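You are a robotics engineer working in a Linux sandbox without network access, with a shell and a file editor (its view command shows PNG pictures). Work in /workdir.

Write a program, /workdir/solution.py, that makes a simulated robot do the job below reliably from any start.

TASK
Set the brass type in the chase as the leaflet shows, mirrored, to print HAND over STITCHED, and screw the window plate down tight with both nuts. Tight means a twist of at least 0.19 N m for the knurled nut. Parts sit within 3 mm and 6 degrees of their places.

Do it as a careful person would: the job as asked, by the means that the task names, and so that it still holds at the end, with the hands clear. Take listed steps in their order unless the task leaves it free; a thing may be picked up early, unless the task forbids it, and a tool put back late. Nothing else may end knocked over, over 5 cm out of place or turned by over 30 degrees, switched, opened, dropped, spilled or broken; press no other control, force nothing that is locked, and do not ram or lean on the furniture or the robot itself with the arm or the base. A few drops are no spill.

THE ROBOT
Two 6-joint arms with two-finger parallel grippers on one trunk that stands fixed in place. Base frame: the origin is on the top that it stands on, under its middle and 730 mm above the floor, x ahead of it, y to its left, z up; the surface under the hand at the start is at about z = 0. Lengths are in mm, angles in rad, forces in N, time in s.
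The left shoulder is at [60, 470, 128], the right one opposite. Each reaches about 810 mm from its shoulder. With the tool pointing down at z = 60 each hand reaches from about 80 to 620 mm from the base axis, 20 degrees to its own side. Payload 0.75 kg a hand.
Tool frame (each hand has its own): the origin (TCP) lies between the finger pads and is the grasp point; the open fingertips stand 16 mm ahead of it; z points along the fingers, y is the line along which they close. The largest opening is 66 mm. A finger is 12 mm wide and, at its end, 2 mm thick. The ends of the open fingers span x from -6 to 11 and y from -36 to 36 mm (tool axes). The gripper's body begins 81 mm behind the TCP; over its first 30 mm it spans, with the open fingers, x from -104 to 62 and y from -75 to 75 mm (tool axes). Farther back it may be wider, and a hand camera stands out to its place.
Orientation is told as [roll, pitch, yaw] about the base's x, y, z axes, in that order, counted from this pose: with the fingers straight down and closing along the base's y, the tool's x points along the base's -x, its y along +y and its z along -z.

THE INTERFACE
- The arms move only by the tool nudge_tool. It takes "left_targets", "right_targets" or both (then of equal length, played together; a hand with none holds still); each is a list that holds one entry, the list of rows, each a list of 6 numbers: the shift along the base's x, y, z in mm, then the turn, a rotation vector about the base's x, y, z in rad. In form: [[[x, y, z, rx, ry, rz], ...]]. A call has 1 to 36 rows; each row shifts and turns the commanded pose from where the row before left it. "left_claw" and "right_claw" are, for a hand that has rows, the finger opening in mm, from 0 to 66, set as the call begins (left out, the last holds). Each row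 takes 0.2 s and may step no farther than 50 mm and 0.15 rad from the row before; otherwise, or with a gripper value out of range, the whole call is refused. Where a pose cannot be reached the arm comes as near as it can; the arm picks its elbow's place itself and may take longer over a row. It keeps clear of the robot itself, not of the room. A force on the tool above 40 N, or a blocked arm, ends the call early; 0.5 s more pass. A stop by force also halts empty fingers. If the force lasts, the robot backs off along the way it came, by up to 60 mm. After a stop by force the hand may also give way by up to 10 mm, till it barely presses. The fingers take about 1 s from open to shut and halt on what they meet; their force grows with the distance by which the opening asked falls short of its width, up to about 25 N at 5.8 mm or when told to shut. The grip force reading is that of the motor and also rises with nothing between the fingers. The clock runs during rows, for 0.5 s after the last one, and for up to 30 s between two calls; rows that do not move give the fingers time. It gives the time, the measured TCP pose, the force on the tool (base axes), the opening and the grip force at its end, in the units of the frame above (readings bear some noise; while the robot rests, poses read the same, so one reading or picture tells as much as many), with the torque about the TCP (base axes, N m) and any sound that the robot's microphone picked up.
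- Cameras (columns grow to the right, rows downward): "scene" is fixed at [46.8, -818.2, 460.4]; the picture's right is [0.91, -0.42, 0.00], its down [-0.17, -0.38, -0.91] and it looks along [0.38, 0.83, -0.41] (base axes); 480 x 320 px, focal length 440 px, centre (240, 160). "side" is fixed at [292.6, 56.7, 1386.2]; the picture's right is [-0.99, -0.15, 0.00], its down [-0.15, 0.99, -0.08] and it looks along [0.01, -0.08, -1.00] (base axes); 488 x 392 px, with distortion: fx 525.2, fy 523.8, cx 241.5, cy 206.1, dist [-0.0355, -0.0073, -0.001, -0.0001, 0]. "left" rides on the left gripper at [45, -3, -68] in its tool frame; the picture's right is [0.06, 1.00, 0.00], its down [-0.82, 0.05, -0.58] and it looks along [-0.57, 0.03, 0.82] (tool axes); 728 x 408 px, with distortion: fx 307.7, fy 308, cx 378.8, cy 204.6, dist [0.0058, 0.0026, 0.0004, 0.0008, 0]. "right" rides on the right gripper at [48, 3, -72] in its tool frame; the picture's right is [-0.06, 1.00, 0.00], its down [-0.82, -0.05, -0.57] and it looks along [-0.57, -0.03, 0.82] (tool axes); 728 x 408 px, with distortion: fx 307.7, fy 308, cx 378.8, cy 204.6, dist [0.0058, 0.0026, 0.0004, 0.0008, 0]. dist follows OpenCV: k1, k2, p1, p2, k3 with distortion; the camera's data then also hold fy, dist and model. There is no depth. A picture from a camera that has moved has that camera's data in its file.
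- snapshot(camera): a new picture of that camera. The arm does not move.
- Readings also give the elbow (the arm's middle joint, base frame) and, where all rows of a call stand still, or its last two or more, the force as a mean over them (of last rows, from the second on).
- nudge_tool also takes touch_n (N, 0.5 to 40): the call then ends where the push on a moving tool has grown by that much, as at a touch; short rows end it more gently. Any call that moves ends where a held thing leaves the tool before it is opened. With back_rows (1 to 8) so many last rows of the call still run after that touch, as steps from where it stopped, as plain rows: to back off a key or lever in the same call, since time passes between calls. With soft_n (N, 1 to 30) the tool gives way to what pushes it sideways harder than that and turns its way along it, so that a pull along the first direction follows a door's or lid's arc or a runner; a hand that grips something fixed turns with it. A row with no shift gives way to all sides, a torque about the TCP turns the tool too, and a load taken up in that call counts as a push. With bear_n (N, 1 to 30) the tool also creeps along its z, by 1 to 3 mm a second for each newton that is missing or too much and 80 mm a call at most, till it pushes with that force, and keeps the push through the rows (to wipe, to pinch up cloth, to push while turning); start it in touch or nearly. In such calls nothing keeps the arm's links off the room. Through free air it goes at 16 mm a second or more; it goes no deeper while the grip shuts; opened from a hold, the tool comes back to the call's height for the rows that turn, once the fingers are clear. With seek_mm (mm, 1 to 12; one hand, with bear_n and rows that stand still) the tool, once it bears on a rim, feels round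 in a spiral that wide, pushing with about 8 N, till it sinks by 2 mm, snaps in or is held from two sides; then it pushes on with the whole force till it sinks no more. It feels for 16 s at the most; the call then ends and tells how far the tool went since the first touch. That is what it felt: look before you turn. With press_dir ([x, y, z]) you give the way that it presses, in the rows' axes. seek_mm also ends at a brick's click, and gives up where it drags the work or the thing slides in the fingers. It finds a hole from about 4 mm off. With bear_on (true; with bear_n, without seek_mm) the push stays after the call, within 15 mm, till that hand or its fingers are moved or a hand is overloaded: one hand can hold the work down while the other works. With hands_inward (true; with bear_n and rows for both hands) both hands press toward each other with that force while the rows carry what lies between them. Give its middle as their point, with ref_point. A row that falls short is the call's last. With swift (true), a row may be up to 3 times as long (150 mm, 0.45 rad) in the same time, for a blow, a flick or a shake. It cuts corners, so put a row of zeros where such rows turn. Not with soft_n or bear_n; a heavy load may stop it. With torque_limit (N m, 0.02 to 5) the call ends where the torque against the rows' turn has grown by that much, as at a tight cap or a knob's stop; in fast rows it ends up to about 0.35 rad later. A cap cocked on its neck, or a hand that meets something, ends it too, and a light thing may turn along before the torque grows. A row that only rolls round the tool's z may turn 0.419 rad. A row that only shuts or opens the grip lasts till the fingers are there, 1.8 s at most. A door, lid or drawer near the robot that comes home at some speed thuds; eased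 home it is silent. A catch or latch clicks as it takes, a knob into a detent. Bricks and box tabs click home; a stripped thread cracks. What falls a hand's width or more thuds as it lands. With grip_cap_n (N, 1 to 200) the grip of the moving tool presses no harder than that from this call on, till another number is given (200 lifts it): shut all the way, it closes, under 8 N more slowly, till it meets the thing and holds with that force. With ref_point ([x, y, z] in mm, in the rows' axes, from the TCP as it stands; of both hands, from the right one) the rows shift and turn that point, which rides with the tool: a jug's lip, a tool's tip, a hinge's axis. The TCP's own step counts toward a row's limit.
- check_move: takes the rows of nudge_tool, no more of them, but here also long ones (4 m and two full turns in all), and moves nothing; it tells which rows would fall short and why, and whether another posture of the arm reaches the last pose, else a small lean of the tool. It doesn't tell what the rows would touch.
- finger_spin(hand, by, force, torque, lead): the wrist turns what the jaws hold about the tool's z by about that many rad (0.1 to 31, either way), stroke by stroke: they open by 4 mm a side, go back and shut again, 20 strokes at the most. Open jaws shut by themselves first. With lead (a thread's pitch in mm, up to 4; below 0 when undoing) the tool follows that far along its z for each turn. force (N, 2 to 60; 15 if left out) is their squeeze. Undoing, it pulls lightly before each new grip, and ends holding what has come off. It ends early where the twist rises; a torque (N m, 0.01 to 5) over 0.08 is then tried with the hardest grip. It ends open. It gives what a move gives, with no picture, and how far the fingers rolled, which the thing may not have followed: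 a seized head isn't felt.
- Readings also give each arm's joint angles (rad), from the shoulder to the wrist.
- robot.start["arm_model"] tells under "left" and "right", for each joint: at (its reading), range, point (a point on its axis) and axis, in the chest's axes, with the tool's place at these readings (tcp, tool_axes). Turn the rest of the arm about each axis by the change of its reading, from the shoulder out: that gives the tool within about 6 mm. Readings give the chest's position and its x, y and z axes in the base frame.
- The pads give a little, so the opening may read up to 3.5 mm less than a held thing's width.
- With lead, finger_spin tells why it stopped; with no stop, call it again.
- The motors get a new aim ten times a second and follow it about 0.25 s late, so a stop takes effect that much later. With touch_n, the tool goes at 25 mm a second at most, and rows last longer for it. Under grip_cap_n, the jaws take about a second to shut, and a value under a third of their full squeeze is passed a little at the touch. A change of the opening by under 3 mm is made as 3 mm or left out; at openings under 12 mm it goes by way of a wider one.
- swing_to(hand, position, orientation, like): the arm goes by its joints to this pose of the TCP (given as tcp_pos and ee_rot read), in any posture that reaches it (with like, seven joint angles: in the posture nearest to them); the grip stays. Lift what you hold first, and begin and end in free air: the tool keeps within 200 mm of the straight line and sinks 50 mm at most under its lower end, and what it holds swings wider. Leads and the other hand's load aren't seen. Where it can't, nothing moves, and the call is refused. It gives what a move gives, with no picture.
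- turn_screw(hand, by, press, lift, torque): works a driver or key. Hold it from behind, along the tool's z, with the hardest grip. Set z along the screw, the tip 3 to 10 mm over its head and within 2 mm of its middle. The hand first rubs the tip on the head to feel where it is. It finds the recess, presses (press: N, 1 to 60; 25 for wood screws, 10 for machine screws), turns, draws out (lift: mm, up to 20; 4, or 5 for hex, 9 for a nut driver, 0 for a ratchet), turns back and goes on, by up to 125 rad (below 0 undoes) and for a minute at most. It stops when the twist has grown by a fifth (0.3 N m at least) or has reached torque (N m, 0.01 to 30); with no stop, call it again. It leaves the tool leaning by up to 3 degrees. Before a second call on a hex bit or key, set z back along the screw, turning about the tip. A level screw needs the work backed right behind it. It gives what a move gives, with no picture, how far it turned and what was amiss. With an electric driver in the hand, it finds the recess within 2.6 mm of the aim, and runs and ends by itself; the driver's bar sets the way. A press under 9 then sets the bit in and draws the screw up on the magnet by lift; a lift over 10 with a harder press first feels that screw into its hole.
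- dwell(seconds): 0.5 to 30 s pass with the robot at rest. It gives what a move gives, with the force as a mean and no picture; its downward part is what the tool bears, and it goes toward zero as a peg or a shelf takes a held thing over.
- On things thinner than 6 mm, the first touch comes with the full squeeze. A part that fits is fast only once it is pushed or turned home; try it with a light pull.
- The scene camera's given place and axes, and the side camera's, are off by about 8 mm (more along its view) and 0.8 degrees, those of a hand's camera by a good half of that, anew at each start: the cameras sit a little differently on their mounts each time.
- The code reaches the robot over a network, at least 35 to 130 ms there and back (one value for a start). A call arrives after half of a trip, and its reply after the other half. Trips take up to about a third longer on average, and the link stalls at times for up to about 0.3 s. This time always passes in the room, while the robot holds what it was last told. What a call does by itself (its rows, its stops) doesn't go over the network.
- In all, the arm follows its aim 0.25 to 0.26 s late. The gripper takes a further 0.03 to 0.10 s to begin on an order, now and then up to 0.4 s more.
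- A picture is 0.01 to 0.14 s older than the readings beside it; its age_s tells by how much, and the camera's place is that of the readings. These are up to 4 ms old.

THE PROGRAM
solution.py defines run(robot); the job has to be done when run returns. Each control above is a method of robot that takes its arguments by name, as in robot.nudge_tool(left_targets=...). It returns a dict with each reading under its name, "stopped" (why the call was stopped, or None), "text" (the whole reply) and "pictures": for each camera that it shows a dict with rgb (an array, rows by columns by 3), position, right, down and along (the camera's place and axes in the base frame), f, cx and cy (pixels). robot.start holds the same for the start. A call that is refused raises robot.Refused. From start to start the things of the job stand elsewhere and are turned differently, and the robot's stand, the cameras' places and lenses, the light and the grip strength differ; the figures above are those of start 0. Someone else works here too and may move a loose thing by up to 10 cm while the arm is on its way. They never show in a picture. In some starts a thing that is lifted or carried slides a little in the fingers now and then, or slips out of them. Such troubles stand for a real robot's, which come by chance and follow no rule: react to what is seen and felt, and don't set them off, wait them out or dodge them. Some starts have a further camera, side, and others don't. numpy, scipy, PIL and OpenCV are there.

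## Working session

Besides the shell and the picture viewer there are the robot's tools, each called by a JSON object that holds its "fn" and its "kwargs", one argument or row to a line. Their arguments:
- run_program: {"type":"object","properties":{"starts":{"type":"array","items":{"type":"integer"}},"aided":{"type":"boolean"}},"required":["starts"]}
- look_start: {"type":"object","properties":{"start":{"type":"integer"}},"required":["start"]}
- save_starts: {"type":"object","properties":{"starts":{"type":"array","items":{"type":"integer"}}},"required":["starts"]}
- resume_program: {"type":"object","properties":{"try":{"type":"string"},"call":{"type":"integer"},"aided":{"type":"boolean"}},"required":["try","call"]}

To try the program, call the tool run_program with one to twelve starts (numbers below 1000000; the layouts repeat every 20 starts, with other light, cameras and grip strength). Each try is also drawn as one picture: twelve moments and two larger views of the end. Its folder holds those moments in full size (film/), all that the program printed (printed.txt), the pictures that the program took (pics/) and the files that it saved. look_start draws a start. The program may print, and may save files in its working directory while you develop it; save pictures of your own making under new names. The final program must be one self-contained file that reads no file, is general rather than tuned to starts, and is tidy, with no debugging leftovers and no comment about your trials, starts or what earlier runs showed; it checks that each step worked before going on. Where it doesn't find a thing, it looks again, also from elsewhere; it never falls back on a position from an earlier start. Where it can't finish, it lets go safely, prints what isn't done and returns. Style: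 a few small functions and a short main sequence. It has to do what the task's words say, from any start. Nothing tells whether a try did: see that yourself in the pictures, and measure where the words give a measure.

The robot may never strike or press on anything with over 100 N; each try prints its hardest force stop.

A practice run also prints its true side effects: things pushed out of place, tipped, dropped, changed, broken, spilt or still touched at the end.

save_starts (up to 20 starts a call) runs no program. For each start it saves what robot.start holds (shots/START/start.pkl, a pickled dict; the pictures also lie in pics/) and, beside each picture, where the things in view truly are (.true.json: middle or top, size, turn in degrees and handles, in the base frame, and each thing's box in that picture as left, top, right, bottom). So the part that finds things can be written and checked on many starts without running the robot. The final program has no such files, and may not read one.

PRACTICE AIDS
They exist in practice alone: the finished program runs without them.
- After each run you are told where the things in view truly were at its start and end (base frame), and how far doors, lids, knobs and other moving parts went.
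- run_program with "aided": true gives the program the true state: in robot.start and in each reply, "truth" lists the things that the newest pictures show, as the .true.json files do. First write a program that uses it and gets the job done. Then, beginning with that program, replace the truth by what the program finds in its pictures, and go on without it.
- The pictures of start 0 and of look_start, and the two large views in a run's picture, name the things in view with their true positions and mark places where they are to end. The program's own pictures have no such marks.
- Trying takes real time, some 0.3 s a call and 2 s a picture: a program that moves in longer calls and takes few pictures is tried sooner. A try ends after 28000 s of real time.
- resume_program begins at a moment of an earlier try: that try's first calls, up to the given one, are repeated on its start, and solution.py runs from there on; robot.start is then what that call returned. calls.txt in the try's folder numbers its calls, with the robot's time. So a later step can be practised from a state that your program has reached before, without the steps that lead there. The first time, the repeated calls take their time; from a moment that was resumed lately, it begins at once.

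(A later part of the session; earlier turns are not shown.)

```bash
cd /workdir && cat src/e_find.py src/f_arm.py
```

```text
# ---------------------------------------------------------------- finding things

LOOSE = np.array([10, 10, 10, 0.05, 0.05, 0.15])


def find_mount(view, opening):
    """The camera's true pose in the hand's frame, from the fingers in its picture, and how well they fit."""
    shape = finger_shape(opening)
    local, normals, _ = expected_edges(view, shape, view.hand, [])
    shifts = grid(np.arange(-16, 17.0), np.arange(-12, 13.0), np.arange(-21, 22, 1.5))
    pixels = view.project(apply(view.hand, local + shifts[:, None]))
    light = cv2.GaussianBlur(np.log(view.rgb.mean(2) + 10), (0, 0), 1.5)
    score = np.minimum(sample(light, pixels + 3 * normals) - sample(light, pixels - 3 * normals), 0.5).mean(1)
    guess = view.hand @ shift(*shifts[score.argmax()])
    hand, share, _ = fit(view, shape, guess, [5, 5, 5, 0.003, 0.003, 0.003], spans=(6, 4, 2, 2))
    return inv(hand) @ view.pose, share


def resting_faces():
    """Each way that a block can rest: its name, the outline of the bright face on top, and its pose under that."""
    faces = [(name, rings, shift(z=-FACE)) for name, rings in GLYPHS.items() if rings]
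    faces.append((BLANK, [BODY], shift(z=-body_top(BLANK))))
    for name in (UNREAD, BLANK):
        top = body_top(name)
        half = np.array([[0, 9.8], [5.2, 9.8], [5.2, 6.95], [top, 6.95]]) - (10, 0)
        faces.append((name, [np.vstack([half * (1, -1), half[::-1]])], shift(-10, 0, -7.35) @ turn(Y * PI / 2)))
        droop = turn(X * (PI / 2 + np.arctan(2.9 / (top - 5.2))))
        faces.append((name, [box(-7.35, 7.35, -top / 2, top / 2)], droop @ shift(0, -7.5, -top / 2)))
    return faces + [(UNREAD, [FOOT], turn(X * PI))]


def face_templates():
    """Small pictures, a pixel to the millimetre, of each face at each turn, and the area in which each counts."""
    poses, pictures, areas = [], [], []
    for name, rings, pose in resting_faces():
        for angle in np.arange(36) * PI / 18:
            corners = [((ring @ rot(Z * angle)[:2, :2].T + 15) * 4 * 16 + 24).round().astype(np.int32) for ring in rings]
            face = cv2.fillPoly(np.zeros((124, 124), np.uint8), corners, 255, cv2.LINE_8, 4)
            area = cv2.dilate(face, cv2.getStructuringElement(cv2.MORPH_ELLIPSE, (23, 23)))
            poses.append((name, turn(Z * angle) @ pose))
            pictures.append(cv2.resize(cv2.GaussianBlur(face, (0, 0), 1.5), (31, 31), interpolation=cv2.INTER_AREA))
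            areas.append(cv2.resize(area, (31, 31), interpolation=cv2.INTER_AREA) > 127)
    pictures, areas = (np.reshape(a, (len(poses), -1)).astype(np.float32) for a in (pictures, areas))
    pictures -= (pictures * areas).sum(1, keepdims=True) / areas.sum(1, keepdims=True)
    return poses, unit(pictures * areas), areas


FACE_POSES, FACE_PICTURES, FACE_AREAS = face_templates()


def brass_spots(view):
    """The picture's brightness in brass, and the middles of the bright patches."""
    red, blue = view.rgb[..., 0], view.rgb[..., 2]
    brass = np.maximum(red - blue, 0) * red / 150
    peaks = cv2.dilate(brass, np.ones((17, 17), np.uint8))
    bright = (brass > 0.55 * peaks) & (peaks > 25) & (blue < 0.85 * red) & (view.hidden == 0)
    _, _, stats, middles = cv2.connectedComponentsWithStats(bright.astype(np.uint8))
    ground = view.on_level(middles, 30)
    distance = norm(ground - view.eye)
    slant = (ground - view.eye) @ view.pose[:3, 2] / distance
    area = stats[:, 4] * distance ** 3 * slant ** 3 / view.focal.prod() / (view.eye[2] - 30)
    keep = (area > 15) & (area < 750) & (distance < max(1.7 * (view.eye[2] - 30), 220))
    return brass, middles[keep][np.argsort(-area[keep])]


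def block_guesses(view, brass, spot):
    """Names and poses of the blocks whose top face looks most like the patch, best first."""
    offsets, guesses = grid(np.arange(-3, 4.0), np.arange(-3, 4.0))[:, ::-1], []
    for level in (17, 30, 43):
        middle = view.on_level(spot, level)
        patch = sample(brass, view.project(middle + grid(np.arange(-18, 19), np.arange(-18, 19), [0])[:, [1, 0, 2]]))
        windows = np.lib.stride_tricks.sliding_window_view(np.sqrt(patch + 5).reshape(37, 37), (31, 31)).reshape(49, -1)
        spread = windows ** 2 @ FACE_AREAS.T - (windows @ FACE_AREAS.T) ** 2 / FACE_AREAS.sum(1)
        match = windows @ FACE_PICTURES.T / np.sqrt(np.maximum(spread, 1))
        for k in np.argsort(-match.max(0))[:24]:
            name, pose = FACE_POSES[k]
            guesses.append((match[:, k].max(), name, shift(*middle + np.r_[offsets[match[:, k].argmax()], 0]) @ pose))
    guesses.sort(key=lambda guess: -guess[0])
    chosen = []
    for match, name, pose in guesses:
        if match > max(0.6, guesses[0][0] - 0.15) and not any(name == n and alike(name, pose, p) for _, n, p in chosen):
            chosen.append((match, name, pose))
    return chosen[:5]


def alike(name, a, b):
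    """Whether a block is turned about the same way in both poses."""
    along_row = a[:3, 0] @ b[:3, 0]
    return a[:3, 2] @ b[:3, 2] > 0.8 and (abs(along_row) if name in HALF_WAY_ROUND else along_row) > 0.8


def find_blocks(view, wanted):
    """The blocks in the picture, as far as wanted says so of their places."""
    brass, spots = brass_spots(view)
    found = []
    for spot in spots:
        known = cast(view.eye, view.rays([spot]), [(SHAPES[thing.name], thing.pose) for thing in found])[1][0]
        if known == GROUND and wanted(view.on_level(spot, 30)):
            results = []
            for match, name, guess in block_guesses(view, brass, spot):
                pose, share, count = fit(view, SHAPES[name], guess, LOOSE)
                if share > 0.55 and count > 40:
                    results.append(Thing(name, pose, (share + match) / 2, view))
            found += sorted(results, key=lambda thing: -thing.quality)[:1]
    return [way_round(view, thing) if thing.name == "S" else thing for thing in found]


def way_round(view, thing):
    """An S is not quite the same upside down: the way round in which its outline fits more evenly."""
    def misfit(guess):
        pose = fit(view, FACE_OF_S, guess, [3, 3, 3, .02, .02, .1], spans=(2, 2, 2))[0]
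        local, normals, channel = expected_edges(view, FACE_OF_S, pose, [])
        if not len(local):
            return 1
        offset = find_edges(view, view.project(apply(pose, local)), normals, channel, 2)[0]
        return np.minimum((offset - np.median(offset)) ** 2, 1).mean()

    return thing._replace(pose=min(thing.pose, thing.pose @ turn(Z * PI), key=misfit))


def dark_spots(view):
    """The picture's brightness as it sets a nut off from the mat, where it is grey, and the small black patches."""
    scale, spots = view.focal[0] / (view.eye[2] - 10), []
    light = cv2.GaussianBlur(-view.rgb @ CHANNELS[DARK].astype(np.float32), (0, 0), 1)
    around = cv2.morphologyEx(light, cv2.MORPH_CLOSE, np.ones((int(45 * scale),) * 2, np.uint8))
    red, green, blue = cv2.split(cv2.GaussianBlur(view.rgb, (0, 0), 1))
    grey = (red < 1.2 * blue + 4) & ((green < 1.15 * red + 3) | (light < 0.33 * around))
    grey = np.float32(grey & (around > 20) & (view.hidden == 0))
    for level in (0.68, 0.45, 0.3):
        black = grey * (light < level * around)
        density = cv2.GaussianBlur(black, (0, 0), 7 * scale)
        peaks = (density > 0.22) & (density == cv2.dilate(density, np.ones((int(25 * scale),) * 2, np.uint8)))
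        spots += [spot for spot in cv2.connectedComponentsWithStats(peaks.astype(np.uint8))[3][1:]
                  if view.shows(spot + circle(11 * scale)).all() and sample(black, spot + circle(24 * scale)).mean() < 0.35
                  and all(norm(spot - other) > 1.5 * scale for other in spots)]
    return light, grey, np.reshape(spots, (-1, 2))


def find_nuts(view, wanted):
    """The nuts in the picture, flat, leaning or on edge: grey within their outline, and darker all round than beyond."""
    light, grey, spots = dark_spots(view)
    results, found, even = [], [], copy.copy(view)
    even.rgb = 70 * np.log1p(view.rgb / 15)  # shadows weigh less
    for middle in filter(wanted, view.on_level(spots, 15)):
        for yaw, tilt in [(0, 0), *grid(np.arange(6) * PI / 3, [0.8]), *grid(np.arange(6) * PI / 6, [PI / 2])]:
            guess = upright(*middle, yaw) @ turn(Y * tilt)
            pose, share, _ = fit(even, SHAPES[NUT], guess, [10, 10, 10, .2, .2, .2], spans=(5, 3, 2))
            if share > 0.5 and -40 < pose[2, 3] < 70:
                nut = Thing(NUT, pose @ turn(X * PI * (pose[2, 2] < 0)), 0, view)
                ring = outline(view.silhouette(nut), 0, 1.0)
                ring, step = ring[:, :2], ring[:, 3:5] @ [[0, 2], [-2, 0]] * view.focal[0] / norm(middle - view.eye)
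                inside, outside = sample(light, ring + step), sample(light, ring - step)
                contrast = ((outside > 1.25 * inside) & view.shows(ring)).mean()
                dark = np.percentile(inside, 30) < min(0.6 * np.median(outside), 36)
                if dark and sample(grey, ring + 1.5 * step).mean() > 0.75:
                    results.append(nut._replace(quality=(share + 2 * contrast) / 3 + 0.03 * stands(nut)))
    for nut in sorted(results, key=lambda nut: -nut.quality):
        if nut.quality > 0.8 and all(apart(nut, other) > 20 for other in found):
            found.append(nut)
    return found


def find_flat(views, shape):
    """The chase or the plate, by its outline against the mat: its pose and how well it fits."""
    spots = grid(np.arange(-140, 141, 2), np.arange(-140, 141, 2), [-5000])
    solid = np.float32(cast(Z * 5000, unit(spots), [(shape, np.eye(4))])[1] != GROUND).reshape(141, 141)
    rim = cv2.dilate(solid, np.ones((11, 11), np.uint8)) - solid
    pattern = rim / rim.sum() - solid / solid.sum()
    turned = {angle: cv2.warpAffine(pattern, cv2.getRotationMatrix2D((70, 70), np.degrees(angle), 1), (141, 141))
              for angle in np.arange(45) * PI / 45}
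    table, guesses = grid(np.arange(-40, 700, 2), np.arange(-500, 500, 2), [30]).reshape(370, 500, 3), []
    for view in views:
        mat = view.mat(table).astype(np.float32)
        for angle, pattern in turned.items():
            _, score, _, (column, row) = cv2.minMaxLoc(cv2.matchTemplate(mat, pattern, cv2.TM_CCORR))
            guesses.append((score, view, upright(*table[row + 70, column + 70], angle)))
    guesses.sort(key=lambda guess: -guess[0])
    results = [locate(view, shape, guess @ turn(Z * half), 12) for _, view, guess in guesses[:4] for half in (0, PI)]
    return max(results, key=lambda result: result[1] * result[2])[:2]


def locate(view, shape, guess, reach, others=()):
    """Fit a long, level shape that lies within reach of the guess."""
    spread, step = [reach] * 3 + [.01 + reach / 500] * 3, min(3, reach / 4)
    if reach <= 2:
        return fit(view, shape, guess, spread, others, (3, 2, 2))
    guesses = search(view, shape, guess, (reach, reach, min(reach, 12)), step, np.r_[-1, 0, 1] * step / 70, others)
    results = [fit(view, shape, guess, spread, others, (6, 4, 3)) for guess in guesses[:1 + 3 * (reach > 12)]]
    return fit(view, shape, max(results, key=lambda result: result[1] * result[2])[0], spread, others, (3, 2, 2))


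# ---------------------------------------------------------------- the arms

TRAVEL = 110  # the height at which the hands move about
FULL = 200  # the cap that leaves the grip its full force


class Arm:
    """One arm. Its poses are the hand's: level when the fingers point down, x away from the camera, z up."""

    USED = [0, 1, 3, 4, 5, 6]

    def __init__(self, robot, hand):
        self.robot, self.hand, self.side = robot, hand, 1 if hand == "left" else -1
        model = robot.start["arm_model"][hand]
        chest = frame(np.transpose(robot.start["chest axes"]), robot.start["chest position"])
        self.at, self.ranges = np.array(model["at"])[self.USED], np.array(model["range"])[self.USED]
        self.points = apply(chest, model["point"])[self.USED]
        self.axes = unit(np.array(model["axis"])[self.USED] @ chest[:3, :3].T)
        self.home = chest @ frame(rot(rotvec(np.transpose(model["tool_axes"]))), model["tcp"]) @ turn(Y * PI)
        self.read(robot.start)
        self.mount = self.given_mount = inv(self.pose) @ camera_pose(robot.start["pictures"][hand])
        self.aim, self.plan, self.way, self.held = self.pose, self.joints, np.zeros(6), None

    def read(self, reply):
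        self.reply, self.opening = reply, reply[self.hand + "_opening"]
        axes = Rotation.from_euler("xyz", reply[self.hand + "_ee_rot"]).as_matrix()
        self.pose = frame(axes, reply[self.hand + "_tcp_pos"])
        self.joints = self.solve(self.pose, np.array(reply[self.hand + "_joint angles"])[self.USED])

    def forward(self, joints):
        """The hand's pose at these joint angles, and its Jacobian."""
        pose, axes, points = np.eye(4), [], []
        for axis, point, angle in zip(self.axes, self.points, joints - self.at):
            axes.append(pose[:3, :3] @ axis)
            points.append(apply(pose, point))
            spin = rot(axis * angle)
            pose = pose @ frame(spin, point - spin @ point)
        pose = pose @ self.home
        return pose, np.c_[np.cross(axes, pose[:3, 3] - points), axes].T

    def solve(self, pose, near=None):
        """Joint angles for the pose: close to those given, or else with the elbow up and the wrist unwound."""
        if near is None:
            out = pose[:2, 3] + 200 * pose[:2, 2] - self.points[0, :2]
            bearing, first = (np.arctan2(v[1], v[0]) for v in (out, self.home[:2, 3] - self.points[0, :2]))
            near = np.array([self.at[0] + (bearing - first) * self.axes[0, 2], 0.3, 1.2, 0, 1.6, 0])
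            reached, jacobian = self.forward(near)
            near[5] = wrap(heading(pose) - heading(reached)) * np.sign(jacobian[5, 5])
        joints, weights = np.array(near, float), np.array([1, 1, 1, 200, 200, 200])
        for _ in range(30):
            reached, jacobian = self.forward(joints)
            error, jacobian = between(reached, pose) * weights, jacobian * weights[:, None]
            if norm(error) < 0.002:
                break
            step = np.linalg.solve(jacobian.T @ jacobian + (4 + 120 * min(norm(error), 40)) * np.eye(6), jacobian.T @ error)
            joints += step * min(1, 0.4 / abs(step).max())
        return joints

    def winding(self, pose=None):
        """The last joint's angle, now or at a pose, counted anticlockwise about the hand's z."""
        return (self.joints if pose is None else self.solve(pose))[5] * np.sign(self.axes[5] @ self.home[:3, 2])

    def strain(self, poses):
        """How awkward each pose is for the arm: 0 if it is easy, without end if it is near a joint's limit."""
        upper, fore, hand = norm(np.diff([*self.points[[1, 2, 4]], self.home[:3, 3]], axis=0))
        wrist = poses[..., :3, 3] + hand * poses[..., :3, 2] - self.points[1]
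        bend = np.arccos(np.clip((norm(wrist) ** 2 - upper ** 2 - fore ** 2) / (2 * upper * fore), -1, 1))
        slope = (np.arcsin(unit(wrist)[..., 2]) - bend / 2)[..., None]
        forearm = np.einsum("...i,...ij", unit(wrist * (1, 1, 0)) * np.cos(slope) + Z * np.sin(slope), poses[..., :3, :3])
        roll, pitch = abs(np.arctan2(forearm[..., 1], forearm[..., 0])), np.arccos(-forearm[..., 2])
        easy = (bend > 0.3) & (bend < 2.7) & (slope[..., 0] + bend > 0.27) & (pitch < 2.1) & (roll < 2.8)
        return np.where(easy, 0.6 * np.maximum(0.75 - bend, 0) + np.maximum(bend - 2.3, 0) + 0.02 * roll ** 2, np.inf)

    def reaches(self, *goals):
        """Whether the hand gets to these poses without meeting the robot; None while the other arm is in the way."""
        if min(norm(apply(goals[-1], [0 * Z, 150 * Z])[:, :2] - post).min() for post in (self.points[1, :2], 0)) > 260:
            return True
        poses = [self.aim, *[self.forward(joints)[0] for joints in self.route(self.joints, goals[0], 45)][3::4], *goals]
        rows = [between(a, b).tolist() for a, b in zip(poses, poses[1:])]
        text = self.robot.check_move(**{self.hand + "_targets": [rows]})["text"]
        short = text.split("(")[0].replace(",", " ").split()
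        return None if "other arm" in text else all(str(len(rows) - k) not in short for k in range(len(goals)))

    def lag(self, joints, way):
        """How far friction and weight leave each joint behind its aim when it moves that way."""
        reach = abs(self.forward(joints)[1][2, 1])
        return np.where(way > 0, [4, 0, 3, 3, 4, 4], [-3, -0.095 * reach, -17, -3, -5, -4]) / 1000

    def route(self, joints, goal, pace):
        """Joint angles along a straight line to the goal, the wrist turning the way that it has room for."""
        start, end = self.forward(joints)[0], self.solve(goal)
        count = int(max(norm(goal[:3, 3] - start[:3, 3]) / pace, abs(end - joints)[3:].max() / 0.14)) + 1
        for share in np.arange(1, count + 1) / count:
            blend = joints + share * (end - joints)
            place = start[:3, 3] + share * (goal[:3, 3] - start[:3, 3])
            yield self.solve(frame(self.forward(blend)[0][:3, :3], place), blend)

    def push(self, *goals, pace=10, opening=None):
        """Go on from the last goal, whether or not something has held the hand back."""
        lag, aims = self.solve(self.aim, self.plan) - self.plan, []
        for goal in goals:
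            for joints in list(self.route(self.plan, goal, pace)):
                step = joints - self.plan
                way = np.where(abs(step) > 0.001, np.sign(step), self.way)
                fresh = (way != self.way) | (abs(step) > 0.02)
                lag = np.where(fresh, self.lag(joints, way), lag)
                if not aims and (fresh & (abs(step) < 0.02))[1:3].any():
                    aims.append(self.forward(self.plan + lag)[0])
                aims.append(self.forward(joints + lag)[0])
                self.plan, self.way = joints, way
        self.send(aims, opening)

    def go(self, *goals, pace=45, opening=None):
        """Move through free air from where the hand is."""
        if norm(between(self.aim, self.pose)[3:]) > 0.35:
            self.swing(self.rest(self.joints), self.joints)
        self.plan = self.joints
        self.push(*goals, pace=pace, opening=opening)

    def travel(self, goal, opening=None):
        """Go over the top of everything, and make the aim known again if the arm has fallen short."""
        high = [shift(z=TRAVEL - pose[2, 3]) @ pose for pose in (self.pose, goal) if pose[2, 3] < TRAVEL - 15]
        self.go(*(high if norm(goal[:2, 3] - self.pose[:2, 3]) > 20 else []), goal, goal, opening=opening)
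        if norm(between(self.pose, goal) * [1, 1, 1, 200, 200, 200]) > 20:
            self.swing(goal)

    def settle(self, goal, within=1.0, tries=4):
        for _ in range(tries):
            if norm(between(self.pose, goal) * [1, 1, 0.6, 40, 40, 70]) < within:
                break
            self.go(goal)

    def rest(self, joints, lowering=0.5):
        """The aim that leaves the joints at these angles, with no urge to creep."""
        return self.forward(joints + lowering * self.lag(joints, 1) + (1 - lowering) * self.lag(joints, -1))[0]

    def relax(self, goal=None, lowering=0.5, opening=None):
        """Aim at where the hand is, or at a goal close by, so that it presses on nothing."""
        self.plan, self.way = self.joints if goal is None else self.solve(goal, self.joints), np.zeros(6)
        self.send([self.rest(self.plan, lowering)] * (1 if opening is None else 2), opening)

    def send(self, aims, opening=None, **options):
        rows = []
        for aim in aims:
            step = between(self.aim, aim)
            count = int(max(norm(step[:3]) / 49, norm(step[3:]) / 0.148)) + 1
            rows += [(step / count).tolist()] * count
            self.aim = aim
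        claw = {} if opening is None else {self.hand + "_claw": min(opening, 66)}
        for first in range(0, len(rows), 36):
            self.read(self.robot.nudge_tool(**{self.hand + "_targets": [rows[first:first + 36]]}, **claw, **options))
            if self.reply["stopped"]:
                self.aim = self.pose
                raise Trouble(self.reply["stopped"])
        if "out of reach" in self.reply["text"]:
            self.swing(self.rest(self.joints), self.joints)

    def grip(self, opening, **options):
        self.send([self.aim] * 2, opening, **options)

    def roll(self, angle, pace=0.41, **options):
        """Turn the last joint alone; why it was stopped, if it was."""
        count = int(abs(angle) / pace) + 1
        rows = [[0, 0, 0, *(self.aim[:3, 2] * angle / count).tolist()]] * count
        self.read(self.robot.nudge_tool(**{self.hand + "_targets": [rows]}, **options))
        self.aim, stopped = self.aim @ turn(Z * angle), self.reply["stopped"]
        if stopped:
            self.aim = self.pose
            self.swing(self.rest(self.joints), self.joints)
        return stopped or ""

    def swing(self, goal, near=None):
        """Go by the joints, which also makes the aim known again."""
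        angles, joints = Rotation.from_matrix(goal[:3, :3]).as_euler("xyz").tolist(), self.solve(goal, near)
        like = np.insert(joints, 2, 0).tolist()
        self.read(self.robot.swing_to(hand=self.hand, position=goal[:3, 3].tolist(), orientation=angles, like=like))
        self.plan, self.way, self.aim = joints, np.zeros(6), goal

    def view(self, picture):
        return View(picture, camera_pose(picture) @ inv(self.given_mount), self.mount)

    def look(self):
        return self.view(self.robot.snapshot(camera=self.hand)["pictures"][self.hand]).hide_fingers(self.opening)

    def park(self):
        self.swing(upright(230, 380 * self.side, 250, 0))

    def calibrate(self):
        """Find where the camera truly sits, from the start's picture and from the parking place."""
        first = find_mount(self.view(self.robot.start["pictures"][self.hand]), self.opening)
        self.park()
        second = find_mount(self.view(self.robot.snapshot(camera=self.hand)["pictures"][self.hand]), self.opening)
        self.mount = max(first, second, key=lambda result: result[1])[0]
```

```bash
cd /workdir && cat src/g_bench.py src/h_plan.py
```

```text
# ---------------------------------------------------------------- the bench

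MAT = 15.0
SPOTS = grid(np.arange(120, 521, 20), np.arange(-400, 401, 20), [MAT])
DISC = np.array([point for point in grid(np.arange(-36, 37, 9), np.arange(-36, 37, 9), [0]) if norm(point) < 38])


class Bench:
    """The two arms, and what is known of the things before them."""

    def __init__(self, robot):
        self.arms = [Arm(robot, hand) for hand in HANDS]
        self.arm, self.chase, self.taken, self.count, self.surveys = None, None, None, 0, 0
        self.things, self.failed, self.troubles, self.on_stud, self.strokes = [], [], 0, False, 0
        self.free, self.green = np.zeros(len(SPOTS), bool), np.zeros(len(SPOTS), bool)

    def use(self, arm):
        if self.arm not in (None, arm):
            self.arm.travel(shift(z=max(0, 160 - self.arm.pose[2, 3])) @ self.arm.pose)
            self.arm.park()
        self.arm = arm

    def viewpoints(self):
        """Arms and poses from which the whole table shows; they differ from one survey to the next."""
        back, aside, height = [(0, 0, 220), (40, 40, 170), (15, -25, 190)][self.surveys % 3]
        self.surveys += 1
        rows = [(130, 0.3), (170 + back, 0), (255 + back, 0), (340 + back, 0), (400, -0.15)]
        return [(arm, shift(x, arm.side * y, height) @ turn(Y * pitch)) for arm in self.arms
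                for y, order in ((320 + aside, 1), (135 + aside, -1)) for x, pitch in rows[::order]]

    def pictures(self, viewpoints):
        for arm, pose in viewpoints:
            self.use(arm)
            arm.travel(pose, None if arm.held else 66)
            yield arm.look()

    def survey(self):
        """Look at everything afresh."""
        views = list(self.pictures(self.viewpoints()))
        chase, share = find_flat(views, CHASES[self.count])
        if share < 0.55:
            raise Trouble("the chase was not found")
        self.chase, self.things = chase, []
        for view in views:
            self.note_room(view)
        for view in views:
            self.note_things(view)
        if self.count <= len(TYPE):
            plate, share = find_flat(views, SHAPES[PLATE])
            self.things += [Thing(PLATE, plate, share)] * bool(share > 0.5)

    def note_room(self, view):
        """Note where the mat is, and where it is bare."""
        seen = view.mat(SPOTS[:, None] + DISC)
        near = norm(SPOTS - view.eye) < 2 * (view.eye[2] - MAT)
        covered, bare = (seen < 0).sum(1) > 1, (seen > 0).mean(1) > 0.8
        self.free = np.where(near & (covered | bare), ~covered, self.free)
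        self.green |= near & (view.mat(SPOTS) > 0) & ((seen > 0).mean(1) > 0.3)

    def behind_mat(self, point):
        """Whether the point lies beyond the mat's far edge, where the leaflet stands."""
        edge = SPOTS[self.green & (abs(SPOTS[:, 1] - np.clip(point[1], -150, 150)) < 50), 0]
        return point[0] > edge.max(initial=0) + 45 + 0.2 * max(0, abs(point[1]) - 150)

    def note_things(self, view, around=None):
        """Add the loose things in the picture to those known. Around the given point they replace the old ones."""
        chase, margin = self.chase, 45
        if view.shows(view.project(apply(chase, grid([-100, -50, 0, 50, 100], [-30, 30], [0])))).any():
            pose, share, count = locate(view, CHASES[self.count], chase, 33)
            if share > 0.55 and count > 100:
                chase, margin = pose, 0

        def loose(point):
            mounted = [seat[:3, 3] for name, seat in zip(PARTS[:self.count], SEATS) if name != PLATE]
            return not self.behind_mat(point) and all(norm((apply(inv(chase), point) - place)[:2]) > 10 + margin
                                                      for place in mounted)

        def wanted(point):
            return loose(point) and (around is None or norm(point[:2] - around[:2]) < 120)

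        blocks = find_blocks(view, wanted) if self.count < len(TYPE) else []
        seen = [thing for thing in blocks + find_nuts(view, wanted) if loose(middle_of(thing))]
        seen = seen if around is None else list(map(above_table, seen))
        unmatched = [thing for thing in self.things if thing.name != PLATE]
        for thing in sorted(seen, key=lambda new: min([apart(new, old) for old in unmatched], default=0)):
            old = min(unmatched, key=lambda old: apart(thing, old), default=None)
            if old is not None and apart(thing, old) < 45:
                unmatched = [other for other in unmatched if other is not old]
                if around is None and worth(old) > worth(thing):
                    continue
                self.forget(old)
            self.things.append(thing)
        if around is not None:
            self.forget(*[old for old in unmatched if self.in_plain_sight(old, view)
                          and norm(middle_of(old)[:2] - around[:2]) < 100])
            self.chase = chase if norm(chase[:2, 3] - self.chase[:2, 3]) > 20 else self.chase
        return seen

    @staticmethod
    def in_plain_sight(thing, view):
        return view.shows(view.project(middle_of(thing) + DISC * 0.7)).all()

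    def forget(self, *things):
        self.things = [thing for thing in self.things if not any(thing is other for other in things)]

    def views_near(self, point):
        """Pictures from all viewpoints, beginning with those nearest to the point."""
        return self.pictures(sorted(self.viewpoints(), key=lambda viewpoint: (
            viewpoint[0].side * point[1] < 0, norm(viewpoint[1][:2, 3] - point[:2]))))

    def find_chase(self):
        holder = self.arm
        for view in self.views_near(self.chase[:3, 3]):
            pose, share = find_flat([view], CHASES[self.count])
            if share > 0.6 and view.shows(view.project(apply(pose, grid([-110, 0, 110], [-30, 30], [0])))).mean() > 0.6:
                self.chase = pose
                break
        self.use(holder)

    def search_for(self, names, near):
        """Look around, beginning where the thing was last known, till one with any of these names shows."""
        if PLATE in names:
            return self.survey()
        for view in self.views_near(near):
            self.note_room(view)
            self.note_things(view)
            if any(thing.name in names and thing.quality > 0.77 for thing in self.things):
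                return

    def under(self, thing):
        """The chase as a body in a picture, if the thing is at the seat that comes next."""
        near = norm(thing.pose[:2, 3] - (self.chase @ SEATS[self.count])[:2, 3]) < 12
        return [(CHASES[self.count], self.chase)] * int(near)

    def obstacles(self, thing):
        """Boxes that the hand keeps clear of when it goes for the thing: the pose and half the size of each."""
        posts = [(0, 0, 43, 38), (0, 0, 22, 110)]  # the robot's mast and the bases of its arms: place, radius, height
        posts += [(*arm.points[1, :2], *size) for arm in self.arms for size in ((100, 13), (62, 160))]
        boxes = [(upright(x, y, 0, k * PI / 4), (r, 0.41 * r, height)) for x, y, r, height in posts for k in range(4)]
        boxes += [(self.chase @ shift(z=-8), (118, 38, 8))]
        boxes += [(self.chase @ seat @ shift(z=12), (7.5, 7, 12)) for seat in SEATS[:min(self.count, len(TYPE))]]
        boxes += [(self.chase @ shift(x, 0, 6), (3, 3, 7)) for x in (-STUD, STUD)]
        for other in self.things:
            if other.name == PLATE != thing.name or norm(middle_of(other)[:2] - middle_of(thing)[:2]) > 10:
                size = {NUT: (13, 13, 4.5), PLATE: (113, 29, 2)}.get(other.name, (7.2, 9, 12))
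                boxes.append((frame(other.pose[:3, :3], middle_of(other)), size))
        return boxes


def above_table(thing):
    """The thing drawn nearer along the line of sight, if it seems to lie deeper than the table's top."""
    ray = thing.view.eye - middle_of(thing)
    return thing._replace(pose=shift(*ray / ray[2] * max(0, -3 - corners(thing)[:, 2].min())) @ thing.pose)


def apart(a, b):
    """How unlikely it is that two sightings are of the same thing."""
    return norm(middle_of(a)[:2] - middle_of(b)[:2]) + 29 * (a.name != b.name)


def worth(thing):
    """How far a sighting is to be trusted."""
    return thing.quality - (norm(middle_of(thing) - thing.view.eye) / 2000 if thing.view else 0.3)


# ---------------------------------------------------------------- choosing a grip

# thing: as it is once the fingers have shut; skew: its pose before that, and hold: the hand's pose, both in its frame;
# lean: about the closing axis when the hand lets go, None if it is to right the thing.
Grip = namedtuple("Grip", "cost arm thing skew hold opening lean direct")
LEANS = np.radians([0, 10, -10, 20, -20, 32, -32])
PAD = shift(3.5, 0, 11)
HOVER, DETOUR, SKEWED = 65, 3.0, 4.0
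HOUSING = np.array([[x, y, z] for z, reach in ((81, 104), (104, 125), (170, 125)) for x, y in [
    (reach, 0), (reach - 8, 30), (reach - 8, -30), (50, 65), (50, -65), (0, 75), (0, -75), (-45, 55), (-45, -55),
    (-62, 0)]] + [[-58, 20, 58], [-58, -20, 58]])


def finger_points(opening, heights=(0, 7, 14, 24)):
    return np.array([[x, side * (opening / 2 + y), h - 16] for h in heights for side in (-1, 1)
                     for x in (-8.9 - 0.18 * h, -3.8, 1.3 + 0.37 * h) for y in (0, 2 + 0.45 * h)])


def crowding(hands, opening, boxes, floor):
    """How close the open hand comes to the boxes at each pose: 0 with room to spare, high if it would touch."""
    local = np.vstack([finger_points(opening), HOUSING])
    margin = np.where(local[:, 2] > 40, 7, 0)
    points = local @ hands[:, :3, :3].transpose(0, 2, 1) + hands[:, None, :3, 3]
    gaps = np.where(margin, points[..., 2] - floor - MAT, 99)
    for pose, size in boxes:
        near = norm(hands[:, :2, 3] - pose[:2, 3]) < 220 + size[0]
        gaps[near] = np.minimum(gaps[near], norm(np.maximum(abs(apply(inv(pose), points[near])) - size, 0)))
    return np.interp((gaps - margin).min(1), [-7, 0, 2.5, 8], [12, 6, 0.6, 0])


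def effort(arm, hands):
    return np.maximum(arm.strain(hands), arm.strain(hands @ shift(z=HOVER)))


def effort_to_set(bench, arm, name, hold):
    """How awkward it is to bring a thing so held to the next seat, tilted as it is on the way in."""
    seat = bench.chase @ SEATS[bench.count]
    return max(effort(arm, seat @ hold), arm.strain(seat @ shift(z=46) @ turn(-0.12 * X * (name != NUT)) @ hold))


def twins(thing):
    """The thing in each pose in which it looks the same."""
    if thing.name != NUT:
        turns = [turn(Z * half) for half in (0, PI)[:1 + (thing.name in HALF_WAY_ROUND)]]
    elif abs(thing.pose[2, 2]) > 0.92:
        turns = [turn(Z * angle) for angle in np.arange(6) * PI / 6]
    else:
        turns = [turn(Z * np.arctan2(thing.pose[2, 1], thing.pose[2, 0]))]
    return [thing._replace(pose=thing.pose @ step) for step in turns]


def shoved(thing):
    """The thing as it is, and as the shutting fingers can turn it: on the spot, and a leaning nut onto its rim."""
    axis, middle = thing.pose[:3, 2], middle_of(thing)
    if thing.name == PLATE or thing.name == NUT and abs(axis[2]) > 0.92:
        return [thing]
    tips = [0 * Z, unit(np.cross(Z, axis)) * np.arcsin(axis[2])] if thing.name == NUT and abs(axis[2]) > 0.3 else [0 * Z]
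    turns = [upright(*middle, yaw) @ turn(tip) @ shift(*-middle) for tip in tips for yaw in (0, -0.5, 0.5)]
    return [thing] + [thing._replace(pose=step @ thing.pose) for step in turns[1:]]


def holds(thing):
    """The ways in which the fingers can take the thing: hold, width and lean."""
    pose, floor, round_ = thing.pose, corners(thing)[:, 2].min(), thing.name == NUT
    widths = {NUT: (None, 26, 9), PLATE: (None, 57.6, None)}.get(thing.name, (14.5, 14, 23))
    for axis, width in enumerate(widths):
        if width is None or abs(pose[2, axis]) > 0.45:
            continue
        for closing in (pose[:3, axis], -pose[:3, axis]):
            up = pose[:3, 2] * np.sign(pose[2, 2]) if abs(pose[2, 2]) > 0.92 else unit(Z - closing * closing[2])
            for lean in [0.7] if round_ and stands(turned_over(thing)) else LEANS:
                axes = np.c_[np.cross(closing, up), closing, up] @ rot(Y * lean)
                if round_ and not stands(thing):
                    pad = pose[:3, 3] + 9.5 * up * (axis == 2)
                elif round_ or thing.name == PLATE:
                    pad = apply(pose, Z * (2.5 - 0.7 * round_)) - 2 * axes[:, 0] * round_
                elif stands(thing):
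                    aside = -2.8 - 8 * max(0, axes[:, 2] @ pose[:3, 0]) if axis == 1 else 0
                    pad = apply(pose, (aside, 0, body_top(thing.name) - 4.6))
                else:
                    pad = apply(pose, Z * (12.5 if axis < 2 else 11))
                hand = frame(axes, pad) @ PAD
                clear = floor + 2 - 0.7 * round_ - apply(hand, finger_points(width, [0]))[:, 2].min()
                yield inv(pose) @ shift(z=max(0, clear) * (thing.name != PLATE)) @ hand, width, lean


def fit_to_set(name, hold, slack=0):
    """Whether a thing so held can go straight to its place, without the fingers meeting the type."""
    limit = {NUT: 0.12, PLATE: 0.45}.get(name, 0.65)
    if abs(hold[1, 1]) < 0.95 or hold[2, 2] < np.cos(limit):
        return False
    if name in (NUT, PLATE):
        return abs(hold[0, 3]) < (5 if name == NUT else 25)
    fingers = apply(hold, finger_points(0, np.arange(0, 20, 1.5)))
    beside = fingers[fingers[:, 2] < body_top(name) + 0.5]
    return len(beside) > 36 and beside[:, 0].max() < 6.5 + slack and beside[:, 2].min() > 5.5


def righting(name, hold):
    """The lean that brings a thing so held nearest to upright, or from its head to its side; the tilt left."""
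    tilt = np.arctan2(hold[2, 0], hold[2, 2])
    on_head = tilt > (2.2 if name == NUT else 2.45)
    lean = np.clip(-tilt, -0.8 if on_head and name == NUT else -0.66, 0.58)
    return lean, tilt + lean - PI / 2 * on_head


def grips(bench, thing):
    """All grips on the thing, with what each costs apart from reaching it."""
    for twin, taken in [(twin, taken) for twin in twins(thing) for taken in shoved(twin)]:
        for hold, width, lean in holds(taken):
            if taken is not twin:
                points = apply(inv(taken.pose @ hold), corners(twin))
                width = 2 * abs(points[(abs(points[:, 0] + 2.5) < 9.5) & (points[:, 2] > -17), 1]).max(initial=width / 2)
            left = righting(thing.name, hold)[1]
            tips = 1.0 if thing.name == NUT else 0.55 if twin.pose[2, 2] > -0.7 else 0.8
            rights = abs(hold[2, 1]) < 0.3 and -0.01 < left < tips
            for arm in bench.arms:
                at_seat = effort_to_set(bench, arm, thing.name, hold) if fit_to_set(thing.name, hold) else np.inf
                direct = at_seat < np.inf if stands(thing) else rights
                onward = DETOUR if not direct else at_seat + 0.2 * (hold[0, 0] < 0) if stands(thing) else 2 * left
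                cost = onward + abs(lean) + abs((taken.pose @ hold)[2, 1]) + 0.05 * (arm is not bench.arm)
                yield Grip(cost + SKEWED * (taken is not twin), arm, taken, inv(taken.pose) @ twin.pose, hold,
                           min(width + 14, 66), None if rights else lean, direct)


def mat_crowding(grip):
    """How close a finger comes to the mat's edge, if the thing lies on the table beside it."""
    view, floor = grip.thing.view, corners(grip.thing)[:, 2].min()
    if view is None or grip.thing.name == PLATE or floor > 12:
        return 0
    ring = view.mat(np.c_[circle(24) + middle_of(grip.thing)[:2], np.full(20, floor + MAT)])
    if (ring > 0).sum() > (0.55 if floor > 7 else 0.8) * (ring != 0).sum():
        return 0
    fingers = apply(grip.thing.pose @ grip.hold, finger_points(grip.opening, np.arange(0, 25, 3)))
    for gap, cost in ((0, 6), (1.5, 3), (3, 1.5), (4.5, 0.5)):
        low = fingers[fingers[:, 2] < floor + MAT + gap] * (1, 1, 0) + Z * (floor + MAT)
        if len(low) and (view.mat(low[:, None] + np.pad(circle(gap, corners=8), ((0, 0), (0, 1)))) > 0).any():
            return cost
    return 0


def resting_place(bench, grip):
    """The best place on the mat for a thing held by this grip: cost, the hand's pose there and the thing at rest."""
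    lean, left = righting(grip.thing.name, grip.hold) if grip.lean is None else (grip.lean, 0)
    held = grip.thing._replace(pose=turn(Y * lean) @ inv(grip.hold), view=None)
    hand = shift(*-middle_of(held)[:2], -corners(held)[:, 2].min()) @ turn(Y * lean)
    rested = held._replace(pose=turn(-Y * left) @ held.pose)
    rested = rested._replace(pose=shift(*-middle_of(rested)[:2], -corners(rested)[:, 2].min()) @ rested.pose)
    places = np.array([upright(*spot, yaw) for spot in SPOTS[bench.free] for yaw in np.arange(12) * PI / 6]).reshape(-1, 4, 4)
    cost = effort(grip.arm, places @ hand) + norm(places[:, :3, 3] - (bench.chase @ SEATS[bench.count])[:3, 3]) / 1000
    best = np.argsort(cost)[:min(500, np.isfinite(cost).sum())]
    if not len(best) or grip.thing.name == PLATE:
        return np.inf, None, None
    places, cost, boxes = places[best], cost[best], bench.obstacles(grip.thing)
    onward = np.full(len(places), DETOUR)
    for then in grips(bench, rested):
        if then.direct and then.cost < DETOUR:
            hands = places @ then.thing.pose @ then.hold
            price = then.cost + effort(then.arm, hands)
            better = price < onward
            price[better] += crowding(hands[better], then.opening, boxes, MAT)
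            onward = np.minimum(onward, price)
    cost += onward + crowding(places @ hand, grip.opening, boxes, MAT)
    return cost.min(), places[cost.argmin()] @ hand, rested._replace(pose=places[cost.argmin()] @ rested.pose)


def lookout(grip):
    return grip.thing.pose @ grip.hold @ shift(-8, 0, HOVER)


def reachable(grip):
    return grip.arm.reaches(lookout(grip), grip.thing.pose @ grip.hold @ shift(z=-4))


def poised(bench, grip):
    """Whether the hand in use is turned about as it is for this grip."""
    return grip.arm is bench.arm and norm(between(grip.arm.pose, grip.thing.pose @ grip.hold)[3:]) < 0.45


def choose_grip(bench, thing, inertia=0.0):
    """The best grip on the thing: one that takes it to its seat or rights it, or else leads to such a one."""
    boxes, options = bench.obstacles(thing), {}
    floor = bench.chase[2, 3] - 15 if bench.under(thing) else corners(thing)[:, 2].min()
    for grip in grips(bench, thing):
        hand = grip.thing.pose @ grip.hold
        cost = grip.cost + effort(grip.arm, hand) + inertia * (not poised(bench, grip))
        if cost < np.inf:
            cost += 2 * sum(norm(between(hand, tried) * [1, 1, 1, 100, 100, 100]) < 30 for tried in bench.failed)
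            for narrow in (0, 5, 10)[:1 if thing.name == PLATE else 3]:
                option = grip._replace(opening=grip.opening - narrow)
                room = crowding(hand[None], option.opening, boxes, floor)[0] + mat_crowding(option) + (narrow / 8.5) ** 3
                options.setdefault((grip.arm, *hand.round(2).flat), []).append(option._replace(cost=cost + room))
    best, count = (np.inf, None), 0
    for grip in sorted((min(same, key=lambda grip: grip.cost) for same in options.values()), key=lambda grip: grip.cost):
        if grip.cost >= best[0] or count == 16:
            break
        reached = reachable(grip) if grip.cost + 0.5 * (not grip.direct) < best[0] else False
        if reached is not False:
            onward = 0 if grip.direct else min(resting_place(bench, grip)[0], 99)
            doubt = 5 * (reached is None and inertia > 0)
            best, count = min(best, (grip.cost + onward + doubt, grip), key=lambda pair: pair[0]), count + 1
    return best[1]
```

```bash
cd /workdir && cat src/i_move.py src/j_set.py
```

```text
# ---------------------------------------------------------------- taking and putting down

def refit(view, thing, reach, others=(), least=0.5):
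    """The thing as it shows in a new picture, if it is within reach of where it was."""
    shape, free = SHAPES[thing.name], 0.001 if thing.name == NUT else 0.1
    if thing.name == PLATE:
        pose, share, count = locate(view, shape, thing.pose, reach, others)
    else:
        others = () if thing.name == NUT else others
        guess = search(view, shape, thing.pose, (reach, reach, min(reach / 2, 9)), 1.5, others=others)[0]
        pose, share, count = fit(view, shape, guess, [8, 8, 8, .04, .04, free], others, axes=guess[:3, :3])
    return Thing(thing.name, pose, share, view) if share >= least - 0.1 * (thing.name == NUT) and count >= 30 else None


def sight(bench, hint, grip):
    """Look at a known thing from just above; what really lies there, if anything."""
    bench.use(grip.arm)
    bench.failed.append(grip.thing.pose @ grip.hold)
    grip.arm.travel(lookout(grip), max(grip.opening, 50))
    view, place = grip.arm.look(), middle_of(hint)
    bench.note_room(view)
    seen = [thing for thing in bench.note_things(view, place) if norm(middle_of(thing)[:2] - place[:2]) < 60]
    bench.forget(hint)
    like = [thing for thing in seen if could_be(thing, hint.name) or hint.name == UNREAD != NUT != thing.name]
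    if hint.name == PLATE or bench.under(hint) and (hint.name == NUT or all(apart(thing, hint) > 12 for thing in like)):
        faint = refit(view, hint, {PLATE: 36, NUT: 18}.get(hint.name, 9), bench.under(hint))
    elif all(norm(middle_of(thing)[:2] - place[:2]) > 30 for thing in seen) and (hint.name == NUT or not stands(hint)):
        faint = refit(view, hint, 24, least=0.6)
    else:
        faint = None
    thing = above_table(faint) if faint else min(like, key=lambda thing: apart(thing, hint), default=None)
    if thing:
        bench.failed.pop()
        bench.forget(*[other for other in like if apart(other, thing) < 12])
        if thing.name == NUT and abs(thing.pose[2, 2]) < 0.3 and thing.pose[:3, 2] @ hint.pose[:3, 2] < 0:
            thing = turned_over(thing)  # its faces look alike
        bench.things.append(thing)
    return thing


def could_be(thing, name):
    """Whether it is the part of that name, or a block whose face does not show."""
    return thing.name == name or name in [*TYPE, UNREAD] and thing.name in (BLANK, UNREAD) and (
        thing.name == UNREAD or not stands(thing))


def close_in(bench, thing, name):
    """Look at a known thing from where it is best taken; the grip for it, if it could be the named part."""
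    for looks in range(6):
        grip = choose_grip(bench, thing, 0.3 * looks ** 2)
        if grip and looks and poised(bench, grip):
            return grip
        if grip and grip.arm is not bench.arm:
            bench.use(grip.arm)
            grip = grip if reachable(grip) else choose_grip(bench, thing)
        if not grip and looks < 2:  # it may prove to be within reach when seen from nearby
            nearer = shift(*30 * unit(np.r_[(350, 0) - middle_of(thing)[:2], 0]))
            grip = choose_grip(bench, thing._replace(pose=nearer @ thing.pose, view=None))
        thing = sight(bench, thing, grip) if grip else bench.forget(thing)
        if not (thing and could_be(thing, name)):
            return None


def find(bench, name):
    """Bring a hand over a thing that could be the named part, searching if none is known; the grip for it."""
    searches, last = 0, (bench.chase @ SEATS[bench.count])[:3, 3]
    for _ in range(20):
        hint = max((thing for thing in bench.things if could_be(thing, name)), default=None, key=lambda thing: (
            worth(thing) + 0.1 * stands(thing) + 0.2 * (thing.name == name) + len(bench.under(thing))
            - norm(middle_of(thing) - (bench.chase @ SEATS[bench.count])[:3, 3]) / 2000))
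        if hint:
            last, grip = middle_of(hint), close_in(bench, hint, name)
            if grip:
                return grip
        elif searches < 3:
            searches += 1
            bench.search_for([name, UNREAD][:1 + (name in TYPE)], last)
    raise Unfinished(f"the {title(name)} was not found within reach")


def pick(bench, grip):
    """Close in on the thing by sight, take it and lift it."""
    arm, thing = grip.arm, grip.thing
    bench.failed.append(thing.pose @ grip.hold)
    up, reach = 18 if corners(thing)[:, 2].min() > 8 else 25, 9
    for _ in range(6):
        goal = thing.pose @ grip.hold @ shift(z=up)
        arm.go(goal, pace=20 if reach > 5 else 9, opening=grip.opening)
        arm.settle(goal, 2 if up else 1.2, 2)
        seen = refit(arm.look(), thing._replace(pose=thing.pose @ grip.skew), reach, bench.under(thing))
        if not seen:
            raise Trouble(f"the {title(thing.name)} is not where it was")
        thing = seen._replace(pose=seen.pose @ inv(grip.skew))
        off = abs((inv(thing.pose @ grip.hold) @ arm.pose)[:3, 3])
        if (off < (1.4, 2.5, 1.8)).all():
            break
        up, reach = 0 if off[1] < 3 and off[0] < 5 else min(up, 14), 4.5
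    if (off > (3.5, 4, 3.5)).any():
        raise Trouble(f"the hand does not get to the {title(thing.name)}")
    arm.relax(opening=0)
    if arm.opening < 6:
        raise Trouble("the fingers shut on nothing")
    bench.forget(*[other for other in bench.things if other.view is grip.thing.view
                   and norm(middle_of(other) - middle_of(grip.thing)) < 5])
    centring = shift(y=-(inv(thing.pose @ grip.hold) @ arm.pose)[1, 3])
    arm.held = grip._replace(thing=thing, hold=inv(thing.pose) @ arm.pose @ centring)
    bench.taken, bench.troubles = thing, 0
    arm.go(shift(z=15) @ arm.pose, shift(z=HOVER) @ arm.pose, pace=20)
    bench.note_room(watch_held(arm))
    bench.failed.pop()


def watch_held(arm, others=()):
    """A new picture, with the hold brought up to date from it, and the held thing masked."""
    view, thing = arm.look(), arm.held.thing
    if arm.opening < 6:
        raise Trouble(f"the {title(thing.name)} is not in the fingers")
    shape, known, axes = HELD[thing.name], view.hand @ inv(arm.held.hold), view.hand[:3, :3]
    turns = {NUT: (.008, .002, .0002), PLATE: (.016, .012, .004)}.get(thing.name, (.004, .012, .004))
    spread = np.array([.5, .2, .5, *turns])
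    pose, share, count = fit(view, shape, known, spread, others, (3, 2, 2), axes)
    pad, best = view.hand @ inv(PAD), 1.3 * share * count
    for lean in (0, 0.2, -0.2, 0.45, -0.45)[:1 if thing.name in (BLANK, NUT) else 5]:
        if share > 0.65:
            break
        guess = search(view, shape, pad @ turn(Y * lean) @ inv(pad) @ known, (6, 6, 6), 1.5, others=others)[0]
        result = fit(view, shape, guess, 5 * spread, others, (4, 3, 2, 2), axes)
        aside = abs(between(known, result[0])[:3] @ axes[:, 1])
        if result[1] > 0.5 and result[1] * result[2] > best and aside < 2.5:
            (pose, share, count), best = result, result[1] * result[2]
    arm.held = arm.held._replace(thing=thing._replace(pose=pose, quality=share), hold=inv(pose) @ view.hand)
    if thing.name != PLATE:
        view.hide(view.silhouette(arm.held.thing))
    return view


def lower(arm, goal):
    """Go down to about the goal in short steps, till the held thing rests on something."""
    arm.go(goal @ shift(z=14), shift(z=14) @ goal, pace=20)
    for z in range(9, -20, -5):
        before = arm.pose[2, 3]
        arm.push(shift(z=z) @ goal, pace=3)
        if before - arm.pose[2, 3] < 2 and arm.pose[2, 3] - goal[2, 3] - z > 4:
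            break


def let_go(arm, opening):
    arm.relax(lowering=0.8)
    arm.grip(opening, grip_cap_n=FULL)
    arm.held = None
    arm.go(arm.pose @ shift(z=18), arm.pose @ shift(z=HOVER - 10), pace=14)


def put_aside(bench):
    """Put the held thing on a bare part of the mat, upright if it can be, or else back where it was taken from."""
    arm = bench.arm
    for _ in range(5):
        _, hand, rested = resting_place(bench, arm.held)
        if hand is None:
            hand, rested = bench.taken.pose @ arm.held.hold, bench.taken
        if norm(between(arm.pose, hand @ shift(z=HOVER)) * [1, 1, 1, 100, 100, 100]) < 35:
            break
        arm.travel(hand @ shift(z=HOVER))
        bench.note_room(watch_held(arm))
    lower(arm, hand)
    let_go(arm, max(arm.held.opening, arm.opening + 10))
    bench.things.append(rested._replace(quality=1))


def regain(bench):
    """After trouble: lift the hand clear, make its aim known again, and note where a lost thing should be."""
    arm = bench.arm
    bench.troubles += 1
    below = arm.pose[:3, 3] * (1, 1, 0) + Z * MAT
    if arm.held and arm.opening < 6:
        bench.things.append(Thing(arm.held.thing.name, upright(*below, heading(arm.held.thing.pose))))
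        arm.held = None
    opening = None if arm.held else max(arm.opening + 10, 23)
    arm.send([arm.aim] * 4 + [shift(z=max(20, TRAVEL - arm.pose[2, 3])) @ arm.aim], opening, grip_cap_n=FULL)
    arm.swing(arm.rest(arm.joints), arm.joints)
    if arm.joints[4] < 0.1:  # the wrist has flipped over
        arm.park()


# ---------------------------------------------------------------- setting the parts

def watch_chase(bench, reach, others=()):
    """Bring the chase's pose and the hold up to date from one picture."""
    arm, shape = bench.arm, CHASES[bench.count]
    view = watch_held(arm, [(shape, bench.chase)] * (reach < 12)) if arm.held else arm.look()
    others = [(HELD[arm.held.thing.name], arm.held.thing.pose)] if arm.held else others
    for wider in (reach, max(reach, 12), 33)[:1 + 2 * (reach < 33)]:
        pose, share, count = locate(view, shape, bench.chase, wider, others)
        if share > 0.5 and count > 60:
            bench.chase = pose
            return view
    raise ChaseLost("the chase is not where it was")


def offset(bench, seat, pose):
    """How far a pose is from the seat: along and about the seat's axes."""
    return between(np.eye(4), inv(bench.chase @ seat) @ pose)


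def over(bench, seat, x, y, z, tilt=0.0, dip=0.0, yaw=0.0):
    """The hand's pose with the held part this far from its seat, its far edge tilted down and its left end dipped."""
    return bench.chase @ seat @ upright(x, y, z, yaw) @ turn([-tilt, -dip, 0]) @ bench.arm.held.hold


def approach(bench, seat, place):
    bench.arm.travel(over(bench, seat, *place))
    watch_chase(bench, 33)


def hover(bench, seat, place, within):
    """Bring the held part to a place just over its seat, by sight."""
    arm, blocked = bench.arm, 0
    for reach in (8, 2, 2, 2, 2):
        arm.go(over(bench, seat, *place), pace=12)
        arm.settle(over(bench, seat, *place), min(within), 2)
        blocked += offset(bench, seat, arm.pose @ inv(arm.held.hold))[2] > place[2] + 7
        if blocked == 2:
            raise Trouble("something lies in the way")
        watch_chase(bench, reach)
        if (abs(offset(bench, seat, arm.held.thing.pose)[:3] - place[:3]) < within).all():
            break


def set_block(bench, seat):
    """Lower the block with one edge of its foot first, sweep it into the corner of the slot, then stand it straight."""
    arm, name = bench.arm, PARTS[bench.count]
    approach(bench, seat, (-9, -3, 46, 0.12))
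    arm.go(over(bench, seat, -9, -3, 34, 0.12), over(bench, seat, -8, -3, 18, 0.12), pace=12)
    for firm in (0, 1.5, 3):
        hover(bench, seat, (-5.5, -3, 10.5, 0.12), (2.5, 2, 4.5))
        if not fit_to_set(name, arm.held.hold, 2.5):
            break
        arm.go(over(bench, seat, -5, -3, 3, 0.12), pace=4)
        steps = [(2 + firm, -3, 2.5, 0.12), (1 + firm, -3, 0, 0.12), (1 + firm, 3 + firm, -1, 0.12), (1 + firm, 0.5, -1.5)]
        for farther in (3, 4.5, 0):
            for step in steps:
                arm.push(over(bench, seat, *step), pace=3)
            watch_chase(bench, 2)
            off = offset(bench, seat, arm.held.thing.pose)
            if off[0] > -1.3 or off[2] > 2.6:
                break
            steps = [(farther + firm, 0, -0.5)]
        if (abs(off) < (2.5, 1.5, 2.6, .06, .1, .08)).all():
            let_go(arm, 23)
            return True
        arm.go(shift(z=12) @ arm.pose, pace=6)
    return False
```

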